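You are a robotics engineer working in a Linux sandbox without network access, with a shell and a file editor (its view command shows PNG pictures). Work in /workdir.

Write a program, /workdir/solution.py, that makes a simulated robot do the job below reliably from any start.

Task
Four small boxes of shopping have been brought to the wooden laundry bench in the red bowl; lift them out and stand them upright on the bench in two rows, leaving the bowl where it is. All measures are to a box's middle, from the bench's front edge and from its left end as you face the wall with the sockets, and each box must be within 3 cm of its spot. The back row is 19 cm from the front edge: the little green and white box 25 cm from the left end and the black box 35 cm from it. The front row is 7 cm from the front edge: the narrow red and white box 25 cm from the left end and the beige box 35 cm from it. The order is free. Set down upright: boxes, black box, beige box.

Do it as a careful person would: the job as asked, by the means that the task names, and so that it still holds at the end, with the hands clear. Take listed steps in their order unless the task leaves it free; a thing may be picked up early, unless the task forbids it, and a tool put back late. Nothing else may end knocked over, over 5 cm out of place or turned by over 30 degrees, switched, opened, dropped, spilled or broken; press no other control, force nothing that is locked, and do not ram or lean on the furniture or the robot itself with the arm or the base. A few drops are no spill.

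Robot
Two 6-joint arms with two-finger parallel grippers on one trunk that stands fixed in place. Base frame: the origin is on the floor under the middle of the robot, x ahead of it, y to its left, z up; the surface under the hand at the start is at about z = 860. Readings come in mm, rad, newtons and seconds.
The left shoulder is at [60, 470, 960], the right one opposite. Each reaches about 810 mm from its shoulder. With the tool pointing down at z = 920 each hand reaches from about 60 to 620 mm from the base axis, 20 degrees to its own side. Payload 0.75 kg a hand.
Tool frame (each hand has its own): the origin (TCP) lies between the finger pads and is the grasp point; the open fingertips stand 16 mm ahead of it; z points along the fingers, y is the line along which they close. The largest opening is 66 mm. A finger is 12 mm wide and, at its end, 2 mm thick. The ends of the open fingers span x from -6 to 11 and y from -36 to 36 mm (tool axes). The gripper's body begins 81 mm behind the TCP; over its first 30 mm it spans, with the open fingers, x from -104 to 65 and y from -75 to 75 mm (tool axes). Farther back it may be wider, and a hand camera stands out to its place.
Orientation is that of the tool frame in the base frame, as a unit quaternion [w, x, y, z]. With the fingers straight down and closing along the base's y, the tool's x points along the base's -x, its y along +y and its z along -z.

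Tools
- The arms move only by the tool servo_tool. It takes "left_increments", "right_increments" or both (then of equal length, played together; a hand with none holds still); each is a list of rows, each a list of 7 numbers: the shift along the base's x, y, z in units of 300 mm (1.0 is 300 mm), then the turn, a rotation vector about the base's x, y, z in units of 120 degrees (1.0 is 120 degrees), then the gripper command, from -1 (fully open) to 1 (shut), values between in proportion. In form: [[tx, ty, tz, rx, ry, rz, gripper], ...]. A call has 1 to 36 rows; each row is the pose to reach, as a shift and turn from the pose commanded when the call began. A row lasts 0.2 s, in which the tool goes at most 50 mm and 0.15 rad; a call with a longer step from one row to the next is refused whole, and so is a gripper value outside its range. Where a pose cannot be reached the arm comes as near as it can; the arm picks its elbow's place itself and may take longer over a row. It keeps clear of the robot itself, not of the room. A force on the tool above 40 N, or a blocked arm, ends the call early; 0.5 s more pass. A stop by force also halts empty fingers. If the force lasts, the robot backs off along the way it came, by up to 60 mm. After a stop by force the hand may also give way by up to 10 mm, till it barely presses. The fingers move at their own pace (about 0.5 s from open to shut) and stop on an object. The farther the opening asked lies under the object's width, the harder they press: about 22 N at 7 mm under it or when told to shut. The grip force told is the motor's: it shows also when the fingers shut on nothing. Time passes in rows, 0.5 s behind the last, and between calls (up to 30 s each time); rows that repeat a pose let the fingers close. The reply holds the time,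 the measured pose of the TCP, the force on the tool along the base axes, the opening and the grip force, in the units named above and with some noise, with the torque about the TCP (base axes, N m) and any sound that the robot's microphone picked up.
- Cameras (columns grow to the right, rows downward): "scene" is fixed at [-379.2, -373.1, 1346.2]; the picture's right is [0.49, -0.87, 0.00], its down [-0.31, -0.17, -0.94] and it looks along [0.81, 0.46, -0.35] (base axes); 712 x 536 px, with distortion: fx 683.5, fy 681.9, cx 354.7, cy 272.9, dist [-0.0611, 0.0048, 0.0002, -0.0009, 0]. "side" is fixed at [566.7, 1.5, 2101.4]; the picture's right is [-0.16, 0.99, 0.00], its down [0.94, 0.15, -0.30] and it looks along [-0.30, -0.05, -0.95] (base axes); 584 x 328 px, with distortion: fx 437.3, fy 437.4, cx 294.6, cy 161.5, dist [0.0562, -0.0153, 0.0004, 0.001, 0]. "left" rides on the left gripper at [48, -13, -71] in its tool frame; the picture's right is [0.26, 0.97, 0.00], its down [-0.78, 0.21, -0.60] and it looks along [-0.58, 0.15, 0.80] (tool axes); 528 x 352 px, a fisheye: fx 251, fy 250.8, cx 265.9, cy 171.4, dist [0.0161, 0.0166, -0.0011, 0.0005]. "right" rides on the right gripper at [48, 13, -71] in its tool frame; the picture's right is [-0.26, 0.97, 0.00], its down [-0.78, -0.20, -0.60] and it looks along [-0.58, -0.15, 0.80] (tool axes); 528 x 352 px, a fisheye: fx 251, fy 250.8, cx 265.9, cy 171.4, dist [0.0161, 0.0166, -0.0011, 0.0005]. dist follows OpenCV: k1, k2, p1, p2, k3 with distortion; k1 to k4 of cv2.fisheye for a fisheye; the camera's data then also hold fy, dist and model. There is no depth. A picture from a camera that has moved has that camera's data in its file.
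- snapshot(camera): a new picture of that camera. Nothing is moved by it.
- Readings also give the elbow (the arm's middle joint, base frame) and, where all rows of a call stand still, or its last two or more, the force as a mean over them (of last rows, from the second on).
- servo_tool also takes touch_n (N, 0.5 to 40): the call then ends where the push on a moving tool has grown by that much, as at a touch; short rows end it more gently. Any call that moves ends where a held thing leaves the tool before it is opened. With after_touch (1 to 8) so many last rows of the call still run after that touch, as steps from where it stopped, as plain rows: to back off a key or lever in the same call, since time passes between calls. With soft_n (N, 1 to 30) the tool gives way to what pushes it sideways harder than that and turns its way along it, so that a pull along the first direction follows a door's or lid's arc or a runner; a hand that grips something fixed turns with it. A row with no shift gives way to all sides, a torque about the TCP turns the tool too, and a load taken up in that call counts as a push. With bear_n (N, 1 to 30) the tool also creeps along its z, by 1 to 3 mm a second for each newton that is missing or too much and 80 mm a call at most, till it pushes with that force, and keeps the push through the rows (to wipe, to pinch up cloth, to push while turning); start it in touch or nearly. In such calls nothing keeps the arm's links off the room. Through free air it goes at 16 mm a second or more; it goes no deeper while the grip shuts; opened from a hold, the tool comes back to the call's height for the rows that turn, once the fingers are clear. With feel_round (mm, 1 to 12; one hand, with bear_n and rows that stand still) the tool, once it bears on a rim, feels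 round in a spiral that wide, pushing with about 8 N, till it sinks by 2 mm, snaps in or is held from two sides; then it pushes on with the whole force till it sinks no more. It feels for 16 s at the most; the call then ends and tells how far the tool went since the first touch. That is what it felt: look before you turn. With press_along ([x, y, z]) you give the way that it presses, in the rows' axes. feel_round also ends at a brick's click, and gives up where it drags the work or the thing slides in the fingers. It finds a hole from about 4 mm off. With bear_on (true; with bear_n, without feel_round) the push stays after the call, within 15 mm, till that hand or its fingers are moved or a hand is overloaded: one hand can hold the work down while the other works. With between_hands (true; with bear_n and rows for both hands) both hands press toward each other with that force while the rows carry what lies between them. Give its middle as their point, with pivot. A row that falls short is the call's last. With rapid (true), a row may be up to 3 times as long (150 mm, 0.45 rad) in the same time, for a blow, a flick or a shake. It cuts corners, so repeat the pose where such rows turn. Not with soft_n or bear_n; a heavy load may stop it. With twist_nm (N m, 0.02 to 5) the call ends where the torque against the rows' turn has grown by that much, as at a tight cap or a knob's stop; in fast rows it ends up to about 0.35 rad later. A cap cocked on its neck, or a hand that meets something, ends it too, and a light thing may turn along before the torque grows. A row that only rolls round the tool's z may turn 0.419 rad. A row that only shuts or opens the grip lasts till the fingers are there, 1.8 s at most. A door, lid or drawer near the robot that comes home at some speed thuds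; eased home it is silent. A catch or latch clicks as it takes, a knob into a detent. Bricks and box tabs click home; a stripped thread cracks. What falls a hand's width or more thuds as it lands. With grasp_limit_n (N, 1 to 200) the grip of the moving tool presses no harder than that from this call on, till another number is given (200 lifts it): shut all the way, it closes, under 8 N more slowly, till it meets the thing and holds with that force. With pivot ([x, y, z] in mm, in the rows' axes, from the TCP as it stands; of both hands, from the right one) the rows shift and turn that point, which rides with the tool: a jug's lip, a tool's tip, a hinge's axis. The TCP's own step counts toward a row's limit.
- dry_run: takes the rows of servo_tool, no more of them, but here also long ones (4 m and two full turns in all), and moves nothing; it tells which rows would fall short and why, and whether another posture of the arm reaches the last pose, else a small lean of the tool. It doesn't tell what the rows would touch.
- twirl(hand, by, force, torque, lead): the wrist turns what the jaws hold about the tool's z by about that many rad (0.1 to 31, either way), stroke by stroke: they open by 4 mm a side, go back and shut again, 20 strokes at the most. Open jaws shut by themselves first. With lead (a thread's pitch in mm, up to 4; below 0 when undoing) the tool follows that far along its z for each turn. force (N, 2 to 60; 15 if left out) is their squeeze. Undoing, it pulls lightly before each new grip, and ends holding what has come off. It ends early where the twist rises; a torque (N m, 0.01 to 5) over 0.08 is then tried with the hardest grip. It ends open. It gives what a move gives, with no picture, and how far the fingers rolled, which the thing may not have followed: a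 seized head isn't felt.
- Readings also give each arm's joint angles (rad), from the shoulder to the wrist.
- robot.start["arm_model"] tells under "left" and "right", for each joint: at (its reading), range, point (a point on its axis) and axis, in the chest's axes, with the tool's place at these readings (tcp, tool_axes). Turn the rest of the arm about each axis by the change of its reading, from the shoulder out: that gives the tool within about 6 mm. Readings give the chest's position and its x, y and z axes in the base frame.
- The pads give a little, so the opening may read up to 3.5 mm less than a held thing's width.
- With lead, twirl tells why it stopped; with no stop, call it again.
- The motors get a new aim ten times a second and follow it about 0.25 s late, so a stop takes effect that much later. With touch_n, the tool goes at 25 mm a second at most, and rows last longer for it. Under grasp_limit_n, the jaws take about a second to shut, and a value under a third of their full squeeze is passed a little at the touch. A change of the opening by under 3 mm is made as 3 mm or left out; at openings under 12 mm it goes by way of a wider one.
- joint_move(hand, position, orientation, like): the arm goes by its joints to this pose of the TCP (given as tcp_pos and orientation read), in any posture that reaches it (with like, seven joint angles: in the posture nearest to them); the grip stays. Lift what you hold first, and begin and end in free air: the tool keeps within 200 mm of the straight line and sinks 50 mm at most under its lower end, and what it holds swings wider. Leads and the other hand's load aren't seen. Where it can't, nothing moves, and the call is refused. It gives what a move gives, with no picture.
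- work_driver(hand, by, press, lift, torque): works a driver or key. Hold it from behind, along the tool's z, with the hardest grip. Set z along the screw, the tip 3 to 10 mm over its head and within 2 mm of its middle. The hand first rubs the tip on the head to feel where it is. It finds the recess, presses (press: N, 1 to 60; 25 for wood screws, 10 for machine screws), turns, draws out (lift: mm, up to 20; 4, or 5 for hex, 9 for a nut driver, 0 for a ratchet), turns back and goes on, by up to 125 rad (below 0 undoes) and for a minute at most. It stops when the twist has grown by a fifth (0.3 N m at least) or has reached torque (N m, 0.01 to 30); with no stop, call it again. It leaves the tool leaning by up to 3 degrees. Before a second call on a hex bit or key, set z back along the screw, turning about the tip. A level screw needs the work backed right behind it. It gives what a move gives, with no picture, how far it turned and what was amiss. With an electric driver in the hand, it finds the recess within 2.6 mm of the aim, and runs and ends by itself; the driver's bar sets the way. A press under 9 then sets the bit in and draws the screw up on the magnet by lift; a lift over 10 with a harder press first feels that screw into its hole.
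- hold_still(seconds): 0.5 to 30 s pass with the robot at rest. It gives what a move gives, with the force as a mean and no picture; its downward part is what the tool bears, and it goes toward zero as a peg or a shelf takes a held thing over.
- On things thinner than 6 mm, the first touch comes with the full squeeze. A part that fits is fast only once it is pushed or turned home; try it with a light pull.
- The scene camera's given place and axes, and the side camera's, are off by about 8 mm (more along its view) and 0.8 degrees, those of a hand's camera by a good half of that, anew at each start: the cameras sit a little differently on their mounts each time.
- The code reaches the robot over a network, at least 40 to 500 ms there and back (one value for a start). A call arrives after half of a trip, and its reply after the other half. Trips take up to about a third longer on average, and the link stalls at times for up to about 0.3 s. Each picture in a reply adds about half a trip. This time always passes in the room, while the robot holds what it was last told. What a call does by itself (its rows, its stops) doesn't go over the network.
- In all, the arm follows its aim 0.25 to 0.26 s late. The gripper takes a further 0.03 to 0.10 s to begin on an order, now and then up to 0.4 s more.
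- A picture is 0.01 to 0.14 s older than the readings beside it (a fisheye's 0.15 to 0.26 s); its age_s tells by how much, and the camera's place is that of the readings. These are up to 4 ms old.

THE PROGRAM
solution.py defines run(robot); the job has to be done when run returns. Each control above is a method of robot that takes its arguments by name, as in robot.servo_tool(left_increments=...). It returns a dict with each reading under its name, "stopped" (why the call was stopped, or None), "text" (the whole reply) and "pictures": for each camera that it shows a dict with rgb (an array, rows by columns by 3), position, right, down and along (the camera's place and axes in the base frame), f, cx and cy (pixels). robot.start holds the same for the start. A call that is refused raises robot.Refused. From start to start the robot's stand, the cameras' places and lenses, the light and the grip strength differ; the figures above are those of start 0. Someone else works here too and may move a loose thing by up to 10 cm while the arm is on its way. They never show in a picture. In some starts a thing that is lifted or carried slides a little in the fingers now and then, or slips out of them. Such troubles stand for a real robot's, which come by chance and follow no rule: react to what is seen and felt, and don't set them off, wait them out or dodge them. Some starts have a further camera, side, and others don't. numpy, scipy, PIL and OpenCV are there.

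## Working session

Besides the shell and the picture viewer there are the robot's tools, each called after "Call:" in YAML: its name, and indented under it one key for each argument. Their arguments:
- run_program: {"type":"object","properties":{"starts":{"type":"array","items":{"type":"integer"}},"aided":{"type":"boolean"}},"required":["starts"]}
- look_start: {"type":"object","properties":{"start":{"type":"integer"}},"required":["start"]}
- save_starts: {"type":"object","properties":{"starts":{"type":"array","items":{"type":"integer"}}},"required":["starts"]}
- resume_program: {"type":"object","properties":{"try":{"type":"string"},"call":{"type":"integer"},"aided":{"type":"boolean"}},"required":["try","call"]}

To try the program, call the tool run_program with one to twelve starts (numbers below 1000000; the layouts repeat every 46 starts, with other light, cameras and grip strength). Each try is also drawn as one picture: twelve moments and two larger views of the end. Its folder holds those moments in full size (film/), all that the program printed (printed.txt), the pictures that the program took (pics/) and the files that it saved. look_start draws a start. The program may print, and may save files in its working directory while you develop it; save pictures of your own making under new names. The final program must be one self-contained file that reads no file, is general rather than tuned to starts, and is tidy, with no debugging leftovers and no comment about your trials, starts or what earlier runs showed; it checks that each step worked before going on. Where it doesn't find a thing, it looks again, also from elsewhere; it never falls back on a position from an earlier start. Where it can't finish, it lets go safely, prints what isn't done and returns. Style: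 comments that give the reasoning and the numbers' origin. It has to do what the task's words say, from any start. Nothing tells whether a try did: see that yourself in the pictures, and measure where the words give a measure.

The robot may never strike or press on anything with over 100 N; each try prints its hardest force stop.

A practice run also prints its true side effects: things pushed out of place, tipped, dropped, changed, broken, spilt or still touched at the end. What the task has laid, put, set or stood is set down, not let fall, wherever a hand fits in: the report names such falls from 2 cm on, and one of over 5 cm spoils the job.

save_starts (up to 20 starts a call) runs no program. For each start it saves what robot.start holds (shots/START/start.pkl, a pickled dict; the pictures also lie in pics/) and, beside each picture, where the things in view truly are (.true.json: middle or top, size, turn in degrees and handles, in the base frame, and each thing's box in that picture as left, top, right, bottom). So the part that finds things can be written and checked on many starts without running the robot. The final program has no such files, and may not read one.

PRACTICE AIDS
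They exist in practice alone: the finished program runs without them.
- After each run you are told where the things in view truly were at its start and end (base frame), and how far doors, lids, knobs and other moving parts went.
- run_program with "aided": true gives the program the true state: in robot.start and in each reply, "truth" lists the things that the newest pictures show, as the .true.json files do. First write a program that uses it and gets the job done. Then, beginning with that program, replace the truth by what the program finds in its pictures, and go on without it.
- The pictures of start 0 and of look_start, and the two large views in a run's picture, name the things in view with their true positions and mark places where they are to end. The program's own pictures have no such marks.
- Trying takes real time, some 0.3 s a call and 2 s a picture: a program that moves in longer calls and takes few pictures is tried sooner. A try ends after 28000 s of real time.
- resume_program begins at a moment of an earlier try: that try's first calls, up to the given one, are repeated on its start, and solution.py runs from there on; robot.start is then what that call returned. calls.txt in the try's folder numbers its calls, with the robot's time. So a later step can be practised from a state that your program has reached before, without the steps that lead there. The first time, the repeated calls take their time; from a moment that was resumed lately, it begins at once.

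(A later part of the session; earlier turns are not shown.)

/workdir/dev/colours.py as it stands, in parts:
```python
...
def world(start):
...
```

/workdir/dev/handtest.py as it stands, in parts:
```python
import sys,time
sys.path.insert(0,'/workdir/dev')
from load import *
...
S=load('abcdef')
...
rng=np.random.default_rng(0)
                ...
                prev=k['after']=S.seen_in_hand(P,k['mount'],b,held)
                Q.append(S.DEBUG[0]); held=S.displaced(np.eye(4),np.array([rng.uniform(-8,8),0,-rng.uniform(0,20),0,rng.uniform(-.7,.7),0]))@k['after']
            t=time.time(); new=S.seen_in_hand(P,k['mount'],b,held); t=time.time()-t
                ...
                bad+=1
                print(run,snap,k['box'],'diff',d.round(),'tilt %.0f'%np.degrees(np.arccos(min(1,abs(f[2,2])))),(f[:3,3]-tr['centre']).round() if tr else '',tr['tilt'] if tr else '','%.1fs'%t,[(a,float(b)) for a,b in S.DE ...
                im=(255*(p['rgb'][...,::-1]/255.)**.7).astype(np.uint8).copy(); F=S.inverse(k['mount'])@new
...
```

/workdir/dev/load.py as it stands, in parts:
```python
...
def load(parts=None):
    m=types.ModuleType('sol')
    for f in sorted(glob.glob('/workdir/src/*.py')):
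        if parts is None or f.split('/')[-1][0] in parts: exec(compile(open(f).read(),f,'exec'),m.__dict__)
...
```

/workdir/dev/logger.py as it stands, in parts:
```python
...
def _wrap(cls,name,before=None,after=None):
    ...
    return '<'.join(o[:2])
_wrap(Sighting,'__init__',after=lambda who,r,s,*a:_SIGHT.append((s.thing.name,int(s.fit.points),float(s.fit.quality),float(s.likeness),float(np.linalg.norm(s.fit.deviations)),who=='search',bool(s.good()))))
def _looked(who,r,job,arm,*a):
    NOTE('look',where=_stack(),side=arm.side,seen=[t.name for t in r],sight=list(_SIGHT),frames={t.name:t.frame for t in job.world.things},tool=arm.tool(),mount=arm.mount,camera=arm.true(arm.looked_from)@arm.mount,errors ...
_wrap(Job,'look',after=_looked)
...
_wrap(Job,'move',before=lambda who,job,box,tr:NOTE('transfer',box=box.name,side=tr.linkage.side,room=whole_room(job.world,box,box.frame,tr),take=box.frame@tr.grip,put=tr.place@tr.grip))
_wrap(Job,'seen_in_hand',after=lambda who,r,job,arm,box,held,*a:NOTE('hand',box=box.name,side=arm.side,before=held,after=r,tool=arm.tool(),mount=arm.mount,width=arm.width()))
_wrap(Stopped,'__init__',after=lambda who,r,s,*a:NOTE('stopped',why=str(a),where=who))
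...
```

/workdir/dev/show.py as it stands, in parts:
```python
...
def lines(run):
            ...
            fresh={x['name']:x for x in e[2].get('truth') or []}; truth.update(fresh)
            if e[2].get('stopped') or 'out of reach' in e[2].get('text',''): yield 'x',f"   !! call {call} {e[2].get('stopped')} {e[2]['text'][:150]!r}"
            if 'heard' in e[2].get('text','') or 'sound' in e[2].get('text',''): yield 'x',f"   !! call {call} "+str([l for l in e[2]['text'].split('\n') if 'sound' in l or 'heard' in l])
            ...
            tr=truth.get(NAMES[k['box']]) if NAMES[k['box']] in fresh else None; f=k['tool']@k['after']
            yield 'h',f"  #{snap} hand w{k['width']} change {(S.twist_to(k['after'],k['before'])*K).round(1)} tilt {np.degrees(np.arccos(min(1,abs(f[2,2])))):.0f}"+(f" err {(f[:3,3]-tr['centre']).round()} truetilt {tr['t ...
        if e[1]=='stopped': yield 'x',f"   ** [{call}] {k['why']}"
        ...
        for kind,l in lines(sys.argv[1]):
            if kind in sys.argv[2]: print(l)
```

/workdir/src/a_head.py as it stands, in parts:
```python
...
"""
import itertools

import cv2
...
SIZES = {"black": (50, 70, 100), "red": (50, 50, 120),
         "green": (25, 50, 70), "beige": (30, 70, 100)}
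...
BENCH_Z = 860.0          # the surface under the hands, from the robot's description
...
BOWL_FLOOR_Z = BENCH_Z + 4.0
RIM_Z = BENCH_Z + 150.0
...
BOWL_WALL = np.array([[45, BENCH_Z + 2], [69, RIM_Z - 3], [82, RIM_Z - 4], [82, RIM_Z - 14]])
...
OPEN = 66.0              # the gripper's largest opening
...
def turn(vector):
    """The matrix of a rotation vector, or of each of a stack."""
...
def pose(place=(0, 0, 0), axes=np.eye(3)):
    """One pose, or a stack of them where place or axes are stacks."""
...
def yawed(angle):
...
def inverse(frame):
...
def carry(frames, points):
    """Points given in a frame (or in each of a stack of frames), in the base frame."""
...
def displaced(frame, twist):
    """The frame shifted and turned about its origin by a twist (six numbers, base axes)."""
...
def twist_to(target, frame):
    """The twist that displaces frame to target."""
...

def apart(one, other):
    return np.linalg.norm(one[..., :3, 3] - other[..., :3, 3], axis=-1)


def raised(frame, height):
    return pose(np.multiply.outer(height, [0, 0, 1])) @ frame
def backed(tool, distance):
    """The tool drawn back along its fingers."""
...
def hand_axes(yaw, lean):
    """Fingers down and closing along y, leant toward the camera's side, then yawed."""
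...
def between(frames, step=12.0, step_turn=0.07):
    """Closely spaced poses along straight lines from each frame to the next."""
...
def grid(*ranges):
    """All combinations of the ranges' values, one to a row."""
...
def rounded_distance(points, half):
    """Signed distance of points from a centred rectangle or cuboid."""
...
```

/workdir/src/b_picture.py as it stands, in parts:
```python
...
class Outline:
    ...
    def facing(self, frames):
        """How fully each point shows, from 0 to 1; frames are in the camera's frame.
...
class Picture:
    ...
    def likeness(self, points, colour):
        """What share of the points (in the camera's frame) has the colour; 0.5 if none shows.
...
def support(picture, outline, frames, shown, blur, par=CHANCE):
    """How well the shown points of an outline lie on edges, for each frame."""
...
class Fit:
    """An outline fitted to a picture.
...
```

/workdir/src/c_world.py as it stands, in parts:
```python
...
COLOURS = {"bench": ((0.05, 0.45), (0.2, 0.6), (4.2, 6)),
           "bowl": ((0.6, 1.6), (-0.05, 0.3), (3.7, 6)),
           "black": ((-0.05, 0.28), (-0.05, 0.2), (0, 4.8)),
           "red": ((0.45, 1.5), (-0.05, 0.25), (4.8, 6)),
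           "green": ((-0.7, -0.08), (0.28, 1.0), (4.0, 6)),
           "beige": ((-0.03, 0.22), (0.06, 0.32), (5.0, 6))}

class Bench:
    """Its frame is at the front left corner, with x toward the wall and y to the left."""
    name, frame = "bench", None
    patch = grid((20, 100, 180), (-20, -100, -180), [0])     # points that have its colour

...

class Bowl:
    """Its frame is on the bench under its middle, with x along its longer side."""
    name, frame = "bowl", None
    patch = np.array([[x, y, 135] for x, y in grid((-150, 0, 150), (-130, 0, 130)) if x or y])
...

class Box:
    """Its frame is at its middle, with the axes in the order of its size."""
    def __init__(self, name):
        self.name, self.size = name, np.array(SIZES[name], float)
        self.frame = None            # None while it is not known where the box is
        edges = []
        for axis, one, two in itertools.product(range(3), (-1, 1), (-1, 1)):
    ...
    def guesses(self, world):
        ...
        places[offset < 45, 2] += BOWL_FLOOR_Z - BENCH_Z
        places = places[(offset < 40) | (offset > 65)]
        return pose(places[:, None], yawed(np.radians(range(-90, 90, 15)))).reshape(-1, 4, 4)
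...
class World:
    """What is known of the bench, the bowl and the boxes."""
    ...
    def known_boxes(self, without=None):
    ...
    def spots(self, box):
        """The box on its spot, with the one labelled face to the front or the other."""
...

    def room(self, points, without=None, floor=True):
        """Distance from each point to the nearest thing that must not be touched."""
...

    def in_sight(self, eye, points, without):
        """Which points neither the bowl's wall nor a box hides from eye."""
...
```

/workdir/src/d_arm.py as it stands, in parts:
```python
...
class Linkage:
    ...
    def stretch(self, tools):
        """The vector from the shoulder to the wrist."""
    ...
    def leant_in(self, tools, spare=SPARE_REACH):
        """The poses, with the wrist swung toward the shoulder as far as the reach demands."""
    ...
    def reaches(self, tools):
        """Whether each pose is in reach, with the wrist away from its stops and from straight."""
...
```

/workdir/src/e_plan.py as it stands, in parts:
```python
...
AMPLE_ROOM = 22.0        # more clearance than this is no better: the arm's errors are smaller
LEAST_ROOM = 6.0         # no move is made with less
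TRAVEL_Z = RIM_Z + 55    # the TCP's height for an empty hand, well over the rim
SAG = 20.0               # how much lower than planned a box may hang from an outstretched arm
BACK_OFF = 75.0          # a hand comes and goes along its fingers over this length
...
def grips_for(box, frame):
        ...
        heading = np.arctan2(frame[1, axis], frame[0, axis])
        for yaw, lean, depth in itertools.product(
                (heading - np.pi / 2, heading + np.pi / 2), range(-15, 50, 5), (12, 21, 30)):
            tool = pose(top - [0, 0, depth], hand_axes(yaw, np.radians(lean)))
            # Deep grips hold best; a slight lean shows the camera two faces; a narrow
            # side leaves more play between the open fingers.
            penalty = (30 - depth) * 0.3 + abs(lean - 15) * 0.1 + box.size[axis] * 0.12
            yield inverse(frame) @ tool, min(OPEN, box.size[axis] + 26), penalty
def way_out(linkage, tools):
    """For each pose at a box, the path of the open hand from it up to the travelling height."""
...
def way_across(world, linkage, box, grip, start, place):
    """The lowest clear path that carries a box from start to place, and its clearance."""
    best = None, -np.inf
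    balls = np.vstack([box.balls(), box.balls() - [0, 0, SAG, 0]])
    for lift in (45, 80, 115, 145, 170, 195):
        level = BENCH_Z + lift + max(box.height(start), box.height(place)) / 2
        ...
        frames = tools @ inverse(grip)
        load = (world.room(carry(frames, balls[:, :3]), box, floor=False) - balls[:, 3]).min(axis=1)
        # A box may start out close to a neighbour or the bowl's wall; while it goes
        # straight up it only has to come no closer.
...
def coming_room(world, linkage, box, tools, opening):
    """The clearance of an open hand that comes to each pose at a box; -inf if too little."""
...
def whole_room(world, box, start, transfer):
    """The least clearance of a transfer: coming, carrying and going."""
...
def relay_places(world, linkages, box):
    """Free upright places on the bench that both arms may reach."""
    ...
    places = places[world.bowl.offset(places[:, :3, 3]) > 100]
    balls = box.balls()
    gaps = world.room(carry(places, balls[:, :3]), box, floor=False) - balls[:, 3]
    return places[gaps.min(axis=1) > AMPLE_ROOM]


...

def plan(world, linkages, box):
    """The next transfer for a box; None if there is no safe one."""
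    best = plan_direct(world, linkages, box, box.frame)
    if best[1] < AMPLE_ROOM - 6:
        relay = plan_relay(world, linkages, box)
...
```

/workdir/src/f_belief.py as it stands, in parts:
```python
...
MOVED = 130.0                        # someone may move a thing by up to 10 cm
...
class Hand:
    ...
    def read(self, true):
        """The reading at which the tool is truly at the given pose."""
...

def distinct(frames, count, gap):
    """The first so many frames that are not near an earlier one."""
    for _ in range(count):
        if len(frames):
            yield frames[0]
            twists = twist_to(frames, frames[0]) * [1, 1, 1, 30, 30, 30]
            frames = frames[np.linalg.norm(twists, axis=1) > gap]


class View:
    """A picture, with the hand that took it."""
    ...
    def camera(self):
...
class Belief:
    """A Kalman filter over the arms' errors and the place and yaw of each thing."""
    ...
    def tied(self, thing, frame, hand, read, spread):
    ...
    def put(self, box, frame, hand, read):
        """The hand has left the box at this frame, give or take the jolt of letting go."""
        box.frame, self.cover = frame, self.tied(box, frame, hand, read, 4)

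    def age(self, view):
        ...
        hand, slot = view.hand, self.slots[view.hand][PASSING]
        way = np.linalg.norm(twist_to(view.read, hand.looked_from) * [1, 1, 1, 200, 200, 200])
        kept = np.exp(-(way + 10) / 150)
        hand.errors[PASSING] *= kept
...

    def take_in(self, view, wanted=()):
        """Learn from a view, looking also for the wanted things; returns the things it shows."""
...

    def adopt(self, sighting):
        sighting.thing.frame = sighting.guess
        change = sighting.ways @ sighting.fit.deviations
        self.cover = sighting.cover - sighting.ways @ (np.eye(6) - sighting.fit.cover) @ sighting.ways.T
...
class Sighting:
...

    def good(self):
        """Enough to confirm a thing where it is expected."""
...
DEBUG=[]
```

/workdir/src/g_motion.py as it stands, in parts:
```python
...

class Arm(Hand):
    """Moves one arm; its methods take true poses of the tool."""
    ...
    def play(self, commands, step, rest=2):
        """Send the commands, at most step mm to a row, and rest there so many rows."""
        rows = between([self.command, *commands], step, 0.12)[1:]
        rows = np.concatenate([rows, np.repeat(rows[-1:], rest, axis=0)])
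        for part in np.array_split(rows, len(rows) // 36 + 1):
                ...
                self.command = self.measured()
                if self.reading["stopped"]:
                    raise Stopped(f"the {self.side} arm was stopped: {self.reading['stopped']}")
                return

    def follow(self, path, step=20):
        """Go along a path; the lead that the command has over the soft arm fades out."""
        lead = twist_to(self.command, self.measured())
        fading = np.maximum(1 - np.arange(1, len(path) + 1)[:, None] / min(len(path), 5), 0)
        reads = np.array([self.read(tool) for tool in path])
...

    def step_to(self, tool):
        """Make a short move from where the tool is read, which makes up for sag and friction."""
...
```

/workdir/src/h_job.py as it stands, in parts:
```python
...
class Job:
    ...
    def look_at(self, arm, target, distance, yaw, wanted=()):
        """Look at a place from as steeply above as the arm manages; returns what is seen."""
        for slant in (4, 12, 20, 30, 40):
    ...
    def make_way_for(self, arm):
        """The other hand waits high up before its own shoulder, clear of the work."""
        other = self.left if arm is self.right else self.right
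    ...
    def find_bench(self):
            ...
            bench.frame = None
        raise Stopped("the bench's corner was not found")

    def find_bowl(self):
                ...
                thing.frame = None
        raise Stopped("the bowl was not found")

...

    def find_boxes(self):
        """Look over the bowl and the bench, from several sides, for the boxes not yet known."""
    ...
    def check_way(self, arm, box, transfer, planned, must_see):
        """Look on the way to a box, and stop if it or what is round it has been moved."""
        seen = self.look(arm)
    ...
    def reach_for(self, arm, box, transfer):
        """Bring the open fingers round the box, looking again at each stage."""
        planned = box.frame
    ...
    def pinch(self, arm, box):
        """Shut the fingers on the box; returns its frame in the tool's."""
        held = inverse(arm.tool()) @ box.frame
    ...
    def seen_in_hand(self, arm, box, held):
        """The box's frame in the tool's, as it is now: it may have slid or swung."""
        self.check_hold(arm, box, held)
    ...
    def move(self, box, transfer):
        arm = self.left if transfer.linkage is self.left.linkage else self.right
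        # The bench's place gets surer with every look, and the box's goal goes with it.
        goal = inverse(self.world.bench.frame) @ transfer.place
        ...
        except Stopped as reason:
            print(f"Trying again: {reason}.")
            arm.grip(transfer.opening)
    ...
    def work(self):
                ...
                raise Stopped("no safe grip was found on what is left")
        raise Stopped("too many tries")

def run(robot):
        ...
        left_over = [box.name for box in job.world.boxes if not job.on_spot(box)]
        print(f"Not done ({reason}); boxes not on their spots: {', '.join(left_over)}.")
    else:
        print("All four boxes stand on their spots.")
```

```bash
cd /workdir; python3 - <<'E'
def sub(path,*pairs):
    p='/workdir/src/'+path; s=open(p).read()
    for a,b in pairs:
        if isinstance(a,tuple):
            i=s.index(a[0]); j=s.index(a[1],i) if a[1] else len(s); s=s[:i]+b+s[j:]
        else:
            assert s.count(a)==1,(path,a,s.count(a)); s=s.replace(a,b)
    open(p,'w').write(s)
open('/workdir/dev/sub.py','w').write('''def sub(path,*pairs):
    p='/workdir/src/'+path; s=open(p).read()
    for a,b in pairs:
        if isinstance(a,tuple):
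            i=s.index(a[0]); j=s.index(a[1],i) if a[1] else len(s); s=s[:i]+b+s[j:]
        else:
            assert s.count(a)==1,(path,a,s.count(a)); s=s.replace(a,b)
    open(p,'w').write(s)
''')
sub('a_head.py',(("def apart(","def raised("),'''def apart(one, other, lever=0.0):
    """The distance between poses; a turn counts as the way that a lever's end goes."""
    if lever:
        return np.linalg.norm(twist_to(one, other) * np.repeat([1, lever], 3), axis=-1)
    return np.linalg.norm(one[..., :3, 3] - other[..., :3, 3], axis=-1)


'''))
sub('c_world.py',
('''class Bench:
    """Its frame is at the front left corner, with x toward the wall and y to the left."""
    name, frame = "bench", None
''','''class Thing:
    frame = None         # None while it is not known where the thing is
    doubted = False      # a picture did not show it at its frame, so it has to be found anew

    def wanted(self):
        return self.frame is None or self.doubted


class Bench(Thing):
    """Its frame is at the front left corner, with x toward the wall and y to the left."""
    name = "bench"
'''),
('class Bowl:','class Bowl(Thing):'),('name, frame = "bowl", None','name = "bowl"'),('class Box:','class Box(Thing):'),
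("        self.frame = None            # None while it is not known where the box is\n",""),
("places = places[(offset < 40) | (offset > 65)]","places = places[(offset < 40) | (offset > 70)]"),
('''    def in_sight(''','''    def box_room(self, box, frames):
        """The box's own clearance at each of the frames."""
        balls = box.balls()
        return (self.room(carry(frames, balls[:, :3]), box, floor=False) - balls[:, 3]).min(axis=-1)

    def in_sight('''))
sub('e_plan.py',
('''    balls = box.balls()
    gaps = world.room(carry(places, balls[:, :3]), box, floor=False) - balls[:, 3]
    return places[gaps.min(axis=1) > AMPLE_ROOM]
''','''    return places[world.box_room(box, places) > AMPLE_ROOM]
'''),
("    balls = np.vstack([box.balls(), box.balls() - [0, 0, SAG, 0]])\n",""),
("        load = (world.room(carry(frames, balls[:, :3]), box, floor=False) - balls[:, 3]).min(axis=1)\n",
 "        load = np.minimum(world.box_room(box, frames), world.box_room(box, raised(frames, -SAG)))\n"),
('''        for yaw, lean, depth in itertools.product(
                (heading - np.pi / 2, heading + np.pi / 2), range(-15, 50, 5), (12, 21, 30)):
''','''        # The pads stay well above the box's middle, so that it hangs straight.
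        depths = [depth for depth in (12, 21, 30) if depth < 0.31 * box.height(frame)]
        for yaw, lean, depth in itertools.product(
                (heading - np.pi / 2, heading + np.pi / 2), range(-15, 45, 5), depths):
'''),
("abs(lean - 15) * 0.1","(lean - 15) ** 2 * 0.005"),
("best[1] < AMPLE_ROOM - 6","best[1] < AMPLE_ROOM - 8"),
('''def plan(world''','''def plan_landing(world, linkage, box, grip, start, place):
    """Where to set down a box that has swung in the fingers: at place, or else near it."""
    others = relay_places(world, [linkage], box)
    upright = np.concatenate([place[None], others, others @ pose(axes=yawed(np.pi))])
    # Let go at up to half the tilt that would topple it, a box rocks back onto its foot.
    closing = np.abs(grip[:3, 1]).round()
    topples = np.arctan((1 - closing[:2]) @ box.size[:2] / box.size[2])
    places, costs = [], []
    for tilt in np.linspace(-0.5, 0.5, 5) * topples:
        tilted = upright @ pose(axes=turn(tilt * closing))
        places.append(raised(tilted, (box.height(tilted[0]) - box.size[2]) / 2))
        costs.append(40 * abs(tilt) + np.sqrt(apart(upright, place, 60)))
    places = np.concatenate(places)
    table = coming_room(world, linkage, box, places @ grip, OPEN) - np.concatenate(costs)
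    rated = [(way_across(world, linkage, box, grip, start, places[k])[1], k)
             for k in np.argsort(-table)[:20] if np.isfinite(table[k])]
    return next((places[k] for room, k in rated if room >= LEAST_ROOM), place)


def plan(world'''))
sub('f_belief.py',
(("def distinct(","class View:"),'''def distinct(frames, count, gap):
    """The first so many frames that lie over gap from each earlier one."""
    for _ in range(count):
        if len(frames):
            yield frames[0]
            frames = frames[apart(frames, frames[0], 30) > gap]


'''),
("        box.frame, self.cover = frame, self.tied(box, frame, hand, read, 4)\n","        box.frame, self.cover = frame, self.tied(box, frame, hand, read, 4)\n"),
("way = np.linalg.norm(twist_to(view.read, hand.looked_from) * [1, 1, 1, 200, 200, 200])\n        kept = np.exp(-(way + 10) / 150)","kept = np.exp(-(apart(view.read, hand.looked_from, 200) + 10) / 150)"),
(('''    def take_in(''','''    def adopt('''),'''    def take_in(self, view, searching):
        """Learn from a view, and search it for any wanted things; returns what it shows plainly."""
        self.age(view)
        seen = []
        for thing in self.world.things:
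            sighting = None
            if thing in searching and thing.wanted():
                sighting = self.search(view, thing)
            elif not thing.wanted():
                sighting = Sighting(self, view, thing, thing.frame, self.cover)
                thing.doubted = sighting.refuted()
            if sighting and sighting.good():
                self.adopt(sighting)
                seen += [thing] * sighting.plain()
        return seen

    def search(self, view, thing):
        """The best sighting of the thing anywhere, if there is a sure one."""
        guesses, to_camera = thing.guesses(self.world), inverse(view.camera())
        if thing.frame is not None:
            guesses = guesses[apart(guesses, thing.frame) < MOVED]
        patches = carry(to_camera @ guesses, thing.patch)
        guesses = guesses[view.picture.likeness(patches, COLOURS[thing.name]) > 0.7]
        merit = []
        for first in range(0, len(guesses), 1000):
            some = guesses[first:first + 1000]
            outline, shown = view.outline(self.world, thing, some)
            merit += list(support(view.picture, outline, to_camera @ some, shown, 4))
        sightings = [Sighting(self, view, thing, guess, self.tied(thing, guess, view.hand, view.read, 8))
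                     for guess in distinct(guesses[np.argsort(merit)[::-1]], 4, 18)]
        return max((sighting for sighting in sightings if sighting.sure()),
                   key=lambda sighting: sighting.fit.merit(), default=None)

'''),
("        sighting.thing.frame = sighting.guess\n","        sighting.thing.frame, sighting.thing.doubted = sighting.guess, False\n"),
(("    def good(self):",None),'''    # A true outline mostly gathers a quality of 0.6 to 0.85, a false one 0.5 at most.

    def good(self):
        """Enough to learn from, where the thing is expected."""
        return (self.fit.points >= 10 and self.fit.quality > 0.45 and self.likeness > 0.3
                and np.linalg.norm(self.fit.deviations) < 5.5)

    def plain(self):
        """Enough to confirm that the thing stands where it is expected."""
        return bool(self.good() and self.fit.points >= 16 and self.fit.quality > 0.5)

    def sure(self):
        """Enough to find the thing where it was not expected."""
        return self.good() and self.fit.points >= 20 and self.fit.quality > 0.56 and self.likeness > 0.75

    def refuted(self):
        """The thing ought to show, and does not."""
        return self.fit.points >= self.thing.telling and self.fit.quality < 0.33


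def seen_in_hand(picture, mount, box, held, down):
    """A held box's frame in the tool's, from a picture; down is in the tool's frame too."""
    to_camera = inverse(mount)

    def fitted(guess):
        # Between the pads it is free only along x and z, and about y.
        spread = np.array([3, 0.7, 4, 0.015, 0.06, 0.015])
        return Fit(picture, box.edges, box.edges.facing(to_camera @ guess),
                   lambda u: to_camera @ displaced(np.eye(4), u * spread) @ guess, 6)

    best, par = fitted(held), 0.45       # so near the camera, chance edges are strong as well
    if best.quality < 0.62:
        # It may have swung and sunk to anywhere that leaves some of it between the pads:
        # the best of a coarse grid of such poses are each tried again on a fine one.
        guesses = held[None]
        for shifts, swings, blur in ((range(-44, 45, 4), range(-54, 55, 6), 5),
                                     ((-2, 0, 2), (-3, 0, 3), 2)):
            steps = grid(shifts, [0], shifts, [0], np.radians(swings), [0])
            guesses = displaced(guesses[:300, None], steps).reshape(-1, 4, 4)
            pads = carry(inverse(guesses), np.array([[0, 0, 6.0]]))[:, 0]
            guesses = guesses[(rounded_distance(pads, box.size / 2) < 5)
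                              & ((guesses - held)[:, :3, 3] @ down > -5)]
            frames = to_camera @ guesses
            merit = support(picture, box.edges, frames, box.edges.facing(frames), blur, par)
            guesses = guesses[np.argsort(-merit)]
        rival = max(map(fitted, distinct(guesses, 5, 10)), key=lambda fit: fit.merit(par))
        if rival.merit(par) > max(best.merit(par), 0) + 3:
            best = rival
    return mount @ best.frame if best.points >= 12 and best.quality > par else held
'''))
sub('c_world.py',
('''    def wanted(self):''','''    telling = 24         # so many points of its outline have to show to raise a doubt

    def wanted(self):'''),
('    name = "bench"\n','    name, telling = "bench", np.inf      # it cannot be moved\n'),
('    name = "bowl"\n','    name, telling = "bowl", 36\n'))
sub('g_motion.py',
('''class Arm(Hand):''','''class Blocked(Stopped):
    """The robot stopped a move for the force that it read."""


class Arm(Hand):'''),
('''        rows = between([self.command, *commands], step, 0.12)[1:]
''','''        # The straighter the arm, the larger the force that its friction and haste read as.
        slack = self.linkage.reach - np.linalg.norm(self.linkage.stretch(np.array(commands)), axis=1)
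        rows = between([self.command, *commands], min(step, 15 + slack.min() / 4), 0.12)[1:]
'''),
('''                if self.reading["stopped"]:
                    raise Stopped(f"the {self.side} arm was stopped: {self.reading['stopped']}")
''','''                if "left the tool" in (self.reading["stopped"] or ""):
                    raise Stopped(f"a box slipped out of the {self.side} hand")
                if self.reading["stopped"]:
                    raise Blocked(f"the {self.side} arm was {self.reading['stopped']}")
'''),
(('''        lead = twist_to(self.command, self.measured())
        fading''','''    def step_to('''),'''        for tries_left in (2, 1, 0):
            lead = twist_to(self.command, self.measured())
            fading = np.maximum(1 - np.arange(1, len(path) + 1)[:, None] / min(len(path), 5), 0)
            reads = displaced(np.array([self.read(tool) for tool in path]), fading * lead)
            try:
                return self.play(self.linkage.leant_in(reads, spare=5), step)
            except Blocked:
                # Friction alone can read as the 40 N that stop a move: try the rest slowly.
                if not tries_left:
                    raise
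                path, step = path[np.argmin(apart(path, self.tool(), 100)):], 7

'''))
E
cat > /tmp/new_job.py <<'E'


# ---------------------------------------------------------------- doing the job

ON_SPOT = 13.0           # of the 30 mm allowed, the rest is left for errors of measurement
NEAR = 52.0              # backed off this far, the fingertips are still clear of a box's top


class Job:
    def __init__(self, robot):
        self.world = World()
        self.left, self.right = self.arms = [Arm(robot, side) for side in ("left", "right")]
        self.belief = Belief(self.world, self.arms)

    # ---- looking

    def look(self, arm, searching=()):
        return self.belief.take_in(arm.view(), searching)

    def look_at(self, arm, target, distance, yaw, searching=()):
        """Look at a place from as steeply above as the arm manages; returns what is seen."""
        for slant in (4, 12, 20, 30, 40):
            tool = viewpoint(target, distance, yaw, slant)
            if arm.linkage.reaches(tool[None])[0] and self.has_room(arm, tool):
                self.make_way_for(arm)
                arm.travel(tool)
                return self.look(arm, searching)
        return []

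    def has_room(self, arm, tool):
        if self.world.bowl.wanted() or self.world.bench.wanted():
            # The way down is known to be free only over the bare end of the bench.
            return tool[2, 3] > RIM_Z + 40 or arm is self.left
        return arm.linkage.room(self.world, tool[None], arm.opening)[0] > AMPLE_ROOM

    def make_way_for(self, arm):
        """The other hand waits high up before its own shoulder, clear of the work."""
        other = self.left if arm is self.right else self.right
        x, y, _ = other.linkage.shoulder
        rest = pose((x + 250, 0.9 * y, TRAVEL_Z + 40), hand_axes(0, 0.1))
        if apart(other.tool(), rest) > 50:
            other.travel(rest)

    def find_bench(self):
        bench = self.world.bench
        for y, yaw in itertools.product((260, 380, 140, 500), (0, -50)):
            if bench not in self.look_at(self.left, (290, y, BENCH_Z), 340, yaw, [bench]):
                continue
            # From other heights and sides a tilt of the hand can be told from a shift.
            inside = carry(bench.frame, np.array([[75.0, -75, 0]]))[0]
            if sum(bench in self.look_at(self.left, inside, distance, turned)
                   for distance, turned in ((200, -75), (200, 30), (320, -40))) >= 2:
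                return
            bench.frame = None
        raise Stopped("the bench's corner was not found")

    def find_bowl(self):
        bowl = self.world.bowl
        for y, yaw in itertools.product((-200, -340, -60), (0, 50)):
            if bowl not in self.look_at(self.right, (350, y, RIM_Z - 50), 290, yaw, [bowl]):
                continue
            middle = bowl.frame[:3, 3] + [0, 0, 100]
            if sum(bowl in self.look_at(self.right, middle, distance, turned, self.world.boxes)
                   for distance, turned in ((280, 0), (250, 50), (250, 90))) >= 2:
                return
            for thing in (bowl, *self.world.boxes):
                thing.frame = None
        raise Stopped("the bowl was not found")

    def find_boxes(self):
        """Look for the boxes that are wanted: where they last were, then everywhere."""
        boxes = self.world.boxes
        last = [box.frame[:3, 3] for box in self.world.known_boxes() if box.doubted]
        rows = carry(self.world.bench.frame, grid([130], (-300, -420, -150), [60]))
        for places in (last, [self.world.bowl.frame[:3, 3] + [0, 0, 80], *rows]):
            for yaw, place in itertools.product((20, 80, -30), places):
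                if any(box.wanted() for box in boxes):
                    arm, sense = (self.left, -1) if place[1] > 0 else (self.right, 1)
                    self.look_at(arm, place, 270, sense * yaw, boxes)
            for box in boxes:
                if box.doubted:
                    box.frame = None

    # ---- handling

    def on_spot(self, box):
        return not box.wanted() and apart(box.frame, self.world.spots(box)[0]) < ON_SPOT

    def check_way(self, arm, box, transfer, must_see):
        """Look on the way to a box, and stop if it or what is round it has been moved."""
        if box not in self.look(arm) and must_see:
            box.doubted = True
        for thing in self.world.things:
            if thing.doubted and thing.frame is not None:
                raise Stopped(f"{thing} is not where it was")
        if whole_room(self.world, box, box.frame, transfer) < LEAST_ROOM - 3:
            raise Stopped(f"there is too little room at {box}")

    def reach_for(self, arm, box, transfer):
        """Bring the open fingers round the box, looking again at each stage."""
        arm.opening = transfer.opening
        arm.travel(way_out(arm.linkage, box.frame @ transfer.grip)[-1])
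        self.check_way(arm, box, transfer, must_see=False)
        hover = arm.linkage.leant_in(backed(box.frame @ transfer.grip, BACK_OFF))
        arm.follow(between([arm.tool(), hover])[1:])
        self.check_way(arm, box, transfer, must_see=True)
        for distance in (64, NEAR):
            arm.step_to(backed(box.frame @ transfer.grip, distance))
        for _ in range(5):
            self.check_way(arm, box, transfer, must_see=True)
            aim = backed(box.frame @ transfer.grip, NEAR)
            miss = twist_to(arm.tool(), aim).reshape(2, 3) @ aim[:3, :3]
            # The narrowest play is 8 mm a side; a twist about the fingers uses it up too.
            if abs(miss[0, 1]) + 15 * abs(miss[1, 2]) < 3.5 and abs(miss[0, 0]) < 7:
                break
            arm.step_to(aim)
        else:
            raise Stopped(f"the fingers did not line up with {box}")
        for distance in (36, 18, 0):
            arm.step_to(backed(box.frame @ transfer.grip, distance))
        self.look(arm)
        if box.doubted or apart(arm.tool(), box.frame @ transfer.grip) > 12:
            raise Stopped(f"the fingers did not get round {box}")

    def pinch(self, arm, box):
        """Shut the fingers on the box; returns its frame in the tool's."""
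        held = inverse(arm.tool()) @ box.frame
        box.doubted = True           # till it is seen to stand again
        arm.grip(0)
        # The pads centre the box between them and square it to their faces.
        axis = np.argmax(np.abs(held[1, :3]))
        normal = held[:3, axis] * np.sign(held[1, axis])
        held = pose(axes=turn(np.cross(normal, [0, 1, 0]))) @ held
        held[1, 3] = 0
        self.check_hold(arm, box, held)
        return held

    def check_hold(self, arm, box, held):
        # The pads give a little, so the opening reads up to 3.5 mm under the box's width.
        if not -6 < arm.width() - np.abs(held[1, :3]) @ box.size < 4:
            raise Stopped(f"{box} is not in the fingers")

    def look_at_load(self, arm, box, held):
        """The box's frame in the tool's, as it is now: it may have slid or swung."""
        self.check_hold(arm, box, held)
        return seen_in_hand(arm.view().picture, arm.mount, box, held, -arm.tool()[2, :3])

    def carry_to(self, arm, box, held, place):
        """Lift the box and take it to just over the place; returns how it is held, and the place."""
        for leg in range(5):
            path, _ = way_across(self.world, arm.linkage, box, inverse(held), arm.tool() @ held, place)
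            if path is None:
                raise Blocked(f"there is no way on with {box}")
            # The first leg ends at the top of the lift, the others 28 mm over the place.
            heights = (path @ held)[:, 2, 3]
            high = np.flatnonzero(heights > min(heights.max() - 3, place[2, 3] + 28))
            arm.follow(path[1:(high[-1] if leg else np.argmax(heights > heights.max() - 3)) + 1])
            before, held = held, self.look_at_load(arm, box, held)
            if apart(held, before, 70) > 16:
                start = arm.tool() @ held
                place = plan_landing(self.world, arm.linkage, box, inverse(held), start, place)
            elif leg:
                break
        return held, place

    def set_down(self, arm, box, held, place):
        """Stand the held box at the place, let go and draw back."""
        # The last step goes a little too deep, so that the box is not let fall.
        for height in (22, 12, 4, -3, -3, -3):
            with contextlib.suppress(Blocked):       # by the bench, or by friction alone
                arm.step_to(raised(place, height) @ inverse(held))
            frame = arm.tool() @ held
            if height < 0 and frame[2, 3] - place[2, 3] < 5:
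                break
        self.check_hold(arm, box, held)
        arm.grip(min(OPEN, arm.width() + 28))
        yaw = np.arctan2(frame[1, 0] - frame[0, 1], frame[0, 0] + frame[1, 1])
        standing = pose([*frame[:2, 3], self.world.ground(frame) + box.size[2] / 2], yawed(yaw))
        self.belief.put(box, standing, arm, arm.measured())
        arm.withdraw(BACK_OFF)
        box.doubted = box not in self.look(arm)

    def move(self, box, transfer):
        arm = self.left if transfer.linkage is self.left.linkage else self.right
        # The bench's place gets surer with every look, and the box's goal goes with it.
        goal = inverse(self.world.bench.frame) @ transfer.place
        self.make_way_for(arm)
        try:
            self.reach_for(arm, box, transfer)
            held = self.pinch(arm, box)
            try:
                held, place = self.carry_to(arm, box, held, self.world.bench.frame @ goal)
            except Blocked as reason:
                print(f"Putting {box} back: {reason}.")
                held, place = self.carry_to(arm, box, self.look_at_load(arm, box, held), box.frame)
            self.set_down(arm, box, held, place)
        except Stopped as reason:
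            print(f"Trying again: {reason}.")
            if arm.opening == 0:
                # What has slipped out lies somewhere under the hand.
                box.frame = raised(pose(arm.tool()[:3, 3]), box.frame[2, 3] - arm.tool()[2, 3])
            arm.grip(transfer.opening)
            if self.world.room(arm.tool()[None, :3, 3])[0] < 45:
                arm.withdraw(BACK_OFF)

    def check_rows(self):
        """See each box, together with the bench's edges, from two sides or more."""
        middle = carry(self.world.bench.frame, np.array([[130.0, -290, 70]]))[0]
        seen = []
        for yaw in (-90, -30, 20):
            if not set(self.world.boxes) <= set(seen) or yaw < 0:
                seen += self.look_at(self.left, middle, 280, yaw)
        for box in self.world.boxes:
            box.doubted |= box not in seen

    def work(self):
        self.find_bench()
        linkages = [arm.linkage for arm in self.arms]
        # Four boxes take up to eight transfers; twice as many again allow for mishaps.
        for _ in range(24):
            if self.world.bowl.wanted():
                self.find_bowl()
            self.find_boxes()
            if all(self.on_spot(box) for box in self.world.boxes):
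                self.check_rows()
                if all(self.on_spot(box) for box in self.world.boxes):
                    return
                continue
            for box in self.world.known_boxes():
                transfer = None if self.on_spot(box) else plan(self.world, linkages, box)
                if transfer:
                    self.move(box, transfer)
                    break
            else:
                raise Stopped("what is left was not found, or has no safe grip")
        raise Stopped("too many tries")


def run(robot):
    job = Job(robot)
    try:
        job.work()
    except (Stopped, robot.Refused) as reason:
        left_over = [box.name for box in job.world.boxes if not job.on_spot(box)]
        print(f"Not done ({reason}); boxes not on their spots: {', '.join(left_over)}.")
    else:
        print("All four boxes stand on their spots.")
E
cp /tmp/new_job.py src/h_job.py
python3 - <<'E'
import sys; sys.path.insert(0,'/workdir/dev')
from sub import sub
sub('a_head.py',("import itertools\n","import contextlib\nimport itertools\n"))
sub('c_world.py',('''    def wanted(self):''','''    def __str__(self):
        return f"the {self.name}" + " box" * (self.name in SIZES)

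    def wanted(self):'''),
('''    def room(self, points''','''    def ground(self, frames):
        """The height of what each frame is over: the bowl's floor or the bench."""
        offset = self.bowl.offset(frames[..., None, :3, 3])[..., 0]
        return np.where(offset < BOWL_WALL[1, 0], BOWL_FLOOR_Z, BENCH_Z)

    def room(self, points'''))
sub('f_belief.py',("        box.frame, self.cover = frame, self.tied(box, frame, hand, read, 4)\n","        box.frame, box.doubted, self.cover = frame, False, self.tied(box, frame, hand, read, 4)\n"))
p='/workdir/dev/logger.py'; s=open(p).read()
s=s.replace("_wrap(Job,'seen_in_hand'","_wrap(Job,'look_at_load'").replace("who=='search'","who in('search','<listcomp>')").replace("frames={t.name:t.frame for t in job.world.things},","frames={t.name:t.frame for t in job.world.things},doubted=[t.name for t in job.world.things if t.doubted and t.frame is not None],")
open(p,'w').write(s)
p='/workdir/dev/show.py'; s=open(p).read()
s=s.replace("""yield 'l',f"  #{snap} {k['side'][0]} {k['where']}:{o} {bad}\"""","""yield 'L' if k.get('doubted') or 'find_boxes' in k['where'] else 'l',f"  #{snap} {k['side'][0]} {k['where']}:{o} {bad} {k.get('doubted') or ''}\"""")
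s=s.replace("""            yield 'h',f""","""            yield 'H' if S.apart(k['after'],k['before'],70)>7 or (tr and (np.linalg.norm(f[:3,3]-tr['centre'])>10 or tr['tilt']>10)) else 'h',f""")
s=s.replace("if kind in sys.argv[2]: print(l)","if kind in sys.argv[2] or kind.lower() in sys.argv[2]: print(l)").replace("{e[2]['text'][:150]!r}","").replace("{e[2].get('stopped')} ","{(e[2].get('stopped') or 'out of reach')[:90]} ")
open(p,'w').write(s)
p='/workdir/dev/handtest.py'; s=open(p).read()
s=s.replace("b,held)","b,held,-k['tool'][2,:3])").replace(",[(a,float(b)) for a,b in S.DEBUG]","").replace("Q.append(S.DEBUG[0]); held=S.displaced(np.eye(4),np.array([rng.uniform(-8,8),0,-rng.uniform(0,20),0,rng.uniform(-.7,.7),0]))@k['after']","held=S.displaced(k['after'],np.r_[k['tool'][2,:3]*rng.uniform(0,20)+[rng.uniform(-6,6),0,0],0,rng.uniform(-.7,.7),0]*[1,0,1,1,1,1])")
open(p,'w').write(s)
E
dev/build.sh; python3 dev/handtest.py n 006_start30 008_start3{1,2,3,4,5,6} | tail -12;  python3 dev/handtest.py p 006_start30 008_start3{1,2,3,4,5,6}; python3 dev/plantest.py black,red,green,beige
```

```text
1448 solution.py
006_start30 21 black diff [ 3.  0. -2.  0.  4. -0.] tilt 1 [ 3. -3. -1.] 3 0.1s
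008_start31 44 green diff [ 2.  0. -5. -0. -7. -1.] tilt 1 [-3. -0. -0.] 1 0.0s
008_start31 45 green diff [ 1. -0. -1. -0. -4. -0.] tilt 3 [-2. -2. -6.] 9 0.0s
008_start31 52 green diff [ 17.  -1.  12.   0. -49.  -1.] tilt 50 [-4. -3.  1.] 48 0.6s
008_start31 101 beige diff [ 6.  0. -3.  0.  5. -0.] tilt 1 [-3.  0.  0.] 0 0.0s
008_start33 12 black diff [ 5.  0. -2.  0.  5. -1.] tilt 7 [ 1. -3. -1.] 7 0.1s
008_start33 13 black diff [ 4. -0. -2. -0.  4. -0.] tilt 2 [-0. -2. -1.] 4 0.1s
008_start36 12 black diff [ 5.  0. -2. -0.  6. -1.] tilt 1 [ 1. -1. -1.] 1 0.1s
008_start36 13 black diff [ 3. -0. -2.  0.  3. -0.] tilt 1 [ 1. -2. -2.] 4 0.1s
9 of 86 
008_start31 45 green diff [ 1.  0. -4. -0. -5.  0.] tilt 7 [-6. -1. -4.] 9 0.6s
008_start31 51 green diff [ -9.   0.  -6.  -0. -33.   0.] tilt 32 [-3. -5. 39.] 42 0.6s
008_start31 83 beige diff [ 1.  0. -2. -0. 34. -0.] tilt 35 [-3. -2.  0.] 2 0.7s
008_start31 100 beige diff [ 6.  0. -9. -0. -0.  0.] tilt 3 [-4. -6. 10.] 3 0.9s
008_start31 101 beige diff [-16.  -0.   6.  -0. -17.   0.] tilt 19 [-2. 16. -7.] 0 0.8s
008_start33 19 red diff [-3.  0. -6. -0. 37. -0.] tilt 37 [4. 1. 6.] 1 1.0s
008_start34 53 green diff [ 1.  0.  2.  0. 17. -0.] tilt 18 [ 1. -3. -2.] 2 0.0s
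008_start34 60 beige diff [ 19.   0. -12.   0. -86.   0.] tilt 88 [ 4. 14. 14.] 2 0.9s
008_start35 26 red diff [ -4.   0. -19.  -0. -14.  -0.] tilt 13 [-6. -0. 19.] 1 0.9s
008_start35 56 beige diff [ 21.   0. -19.   0. -84.   0.] tilt 87 [-7. 19. 20.] 3 0.8s
10 of 86 
d 0
   black right room 17.8 [ 405. -250.  952.] yaw -90 lean -5 -> [391. -20. 948.] yaw -90 lean -5 op 66.0 0.9s
   red right room 22.0 [ 315. -160.  954.] yaw 90 lean 20 -> [271.  80. 950.] yaw 90 lean 20 op 66.0 0.9s
   green right room 16.7 [ 405. -160.  922.] yaw 90 lean 10 -> [246.  -5. 918.] yaw 75 lean 10 op 51.0 6.1s
   green left room 21.2 [246.  -5. 918.] yaw 75 lean -5 -> [391.  80. 918.] yaw 90 lean -5 op 51.0 0.5s
   beige right room 21.2 [ 315. -250.  952.] yaw -90 lean 5 -> [271. -20. 948.] yaw -90 lean 5 op 56.0 1.0s
d 50
   black right room 22.0 [ 405. -200.  952.] yaw 90 lean 15 -> [246.  75. 948.] yaw 90 lean 15 op 66.0 17.8s
   black left room 22.0 [246.  75. 930.] yaw -90 lean 15 -> [391.  30. 930.] yaw -90 lean 15 op 66.0 1.1s
   red right room 22.0 [ 315. -110.  972.] yaw 90 lean 35 -> [271. 130. 968.] yaw 90 lean 35 op 66.0 0.8s
   green right room 16.7 [ 405. -110.  922.] yaw 90 lean 10 -> [246.  45. 918.] yaw 75 lean 10 op 51.0 4.0s
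   green left room 21.2 [246.  45. 918.] yaw 75 lean -5 -> [391. 130. 918.] yaw 90 lean -5 op 51.0 0.5s
   beige right room 20.5 [ 315. -200.  952.] yaw -90 lean -5 -> [271.  30. 948.] yaw -90 lean -5 op 56.0 0.8s
d 100
   black right room 20.2 [ 405. -150.  952.] yaw 90 lean 25 -> [246. 125. 948.] yaw 75 lean 25 op 66.0 14.4s
   black left room 22.0 [246. 125. 930.] yaw -105 lean 15 -> [391.  80. 930.] yaw -90 lean 15 op 66.0 1.1s
   red right room 18.3 [315. -60. 972.] yaw 90 lean 40 -> [271. 180. 968.] yaw 90 lean 40 op 66.0 0.7s
   green right room 13.7 [405. -60. 922.] yaw 90 lean 15 -> [246.  95. 918.] yaw 75 lean 15 op 51.0 3.6s
   green left room 21.2 [246.  95. 918.] yaw 75 lean -5 -> [391. 180. 918.] yaw 90 lean -5 op 51.0 0.4s
   beige right room 18.5 [ 315. -150.  952.] yaw -90 lean -10 -> [246.  65. 948.] yaw -90 lean -10 op 56.0 6.1s
   beige left room 22.0 [246.  65. 948.] yaw -90 lean 5 -> [271.  80. 948.] yaw -90 lean 5 op 56.0 0.7s
```

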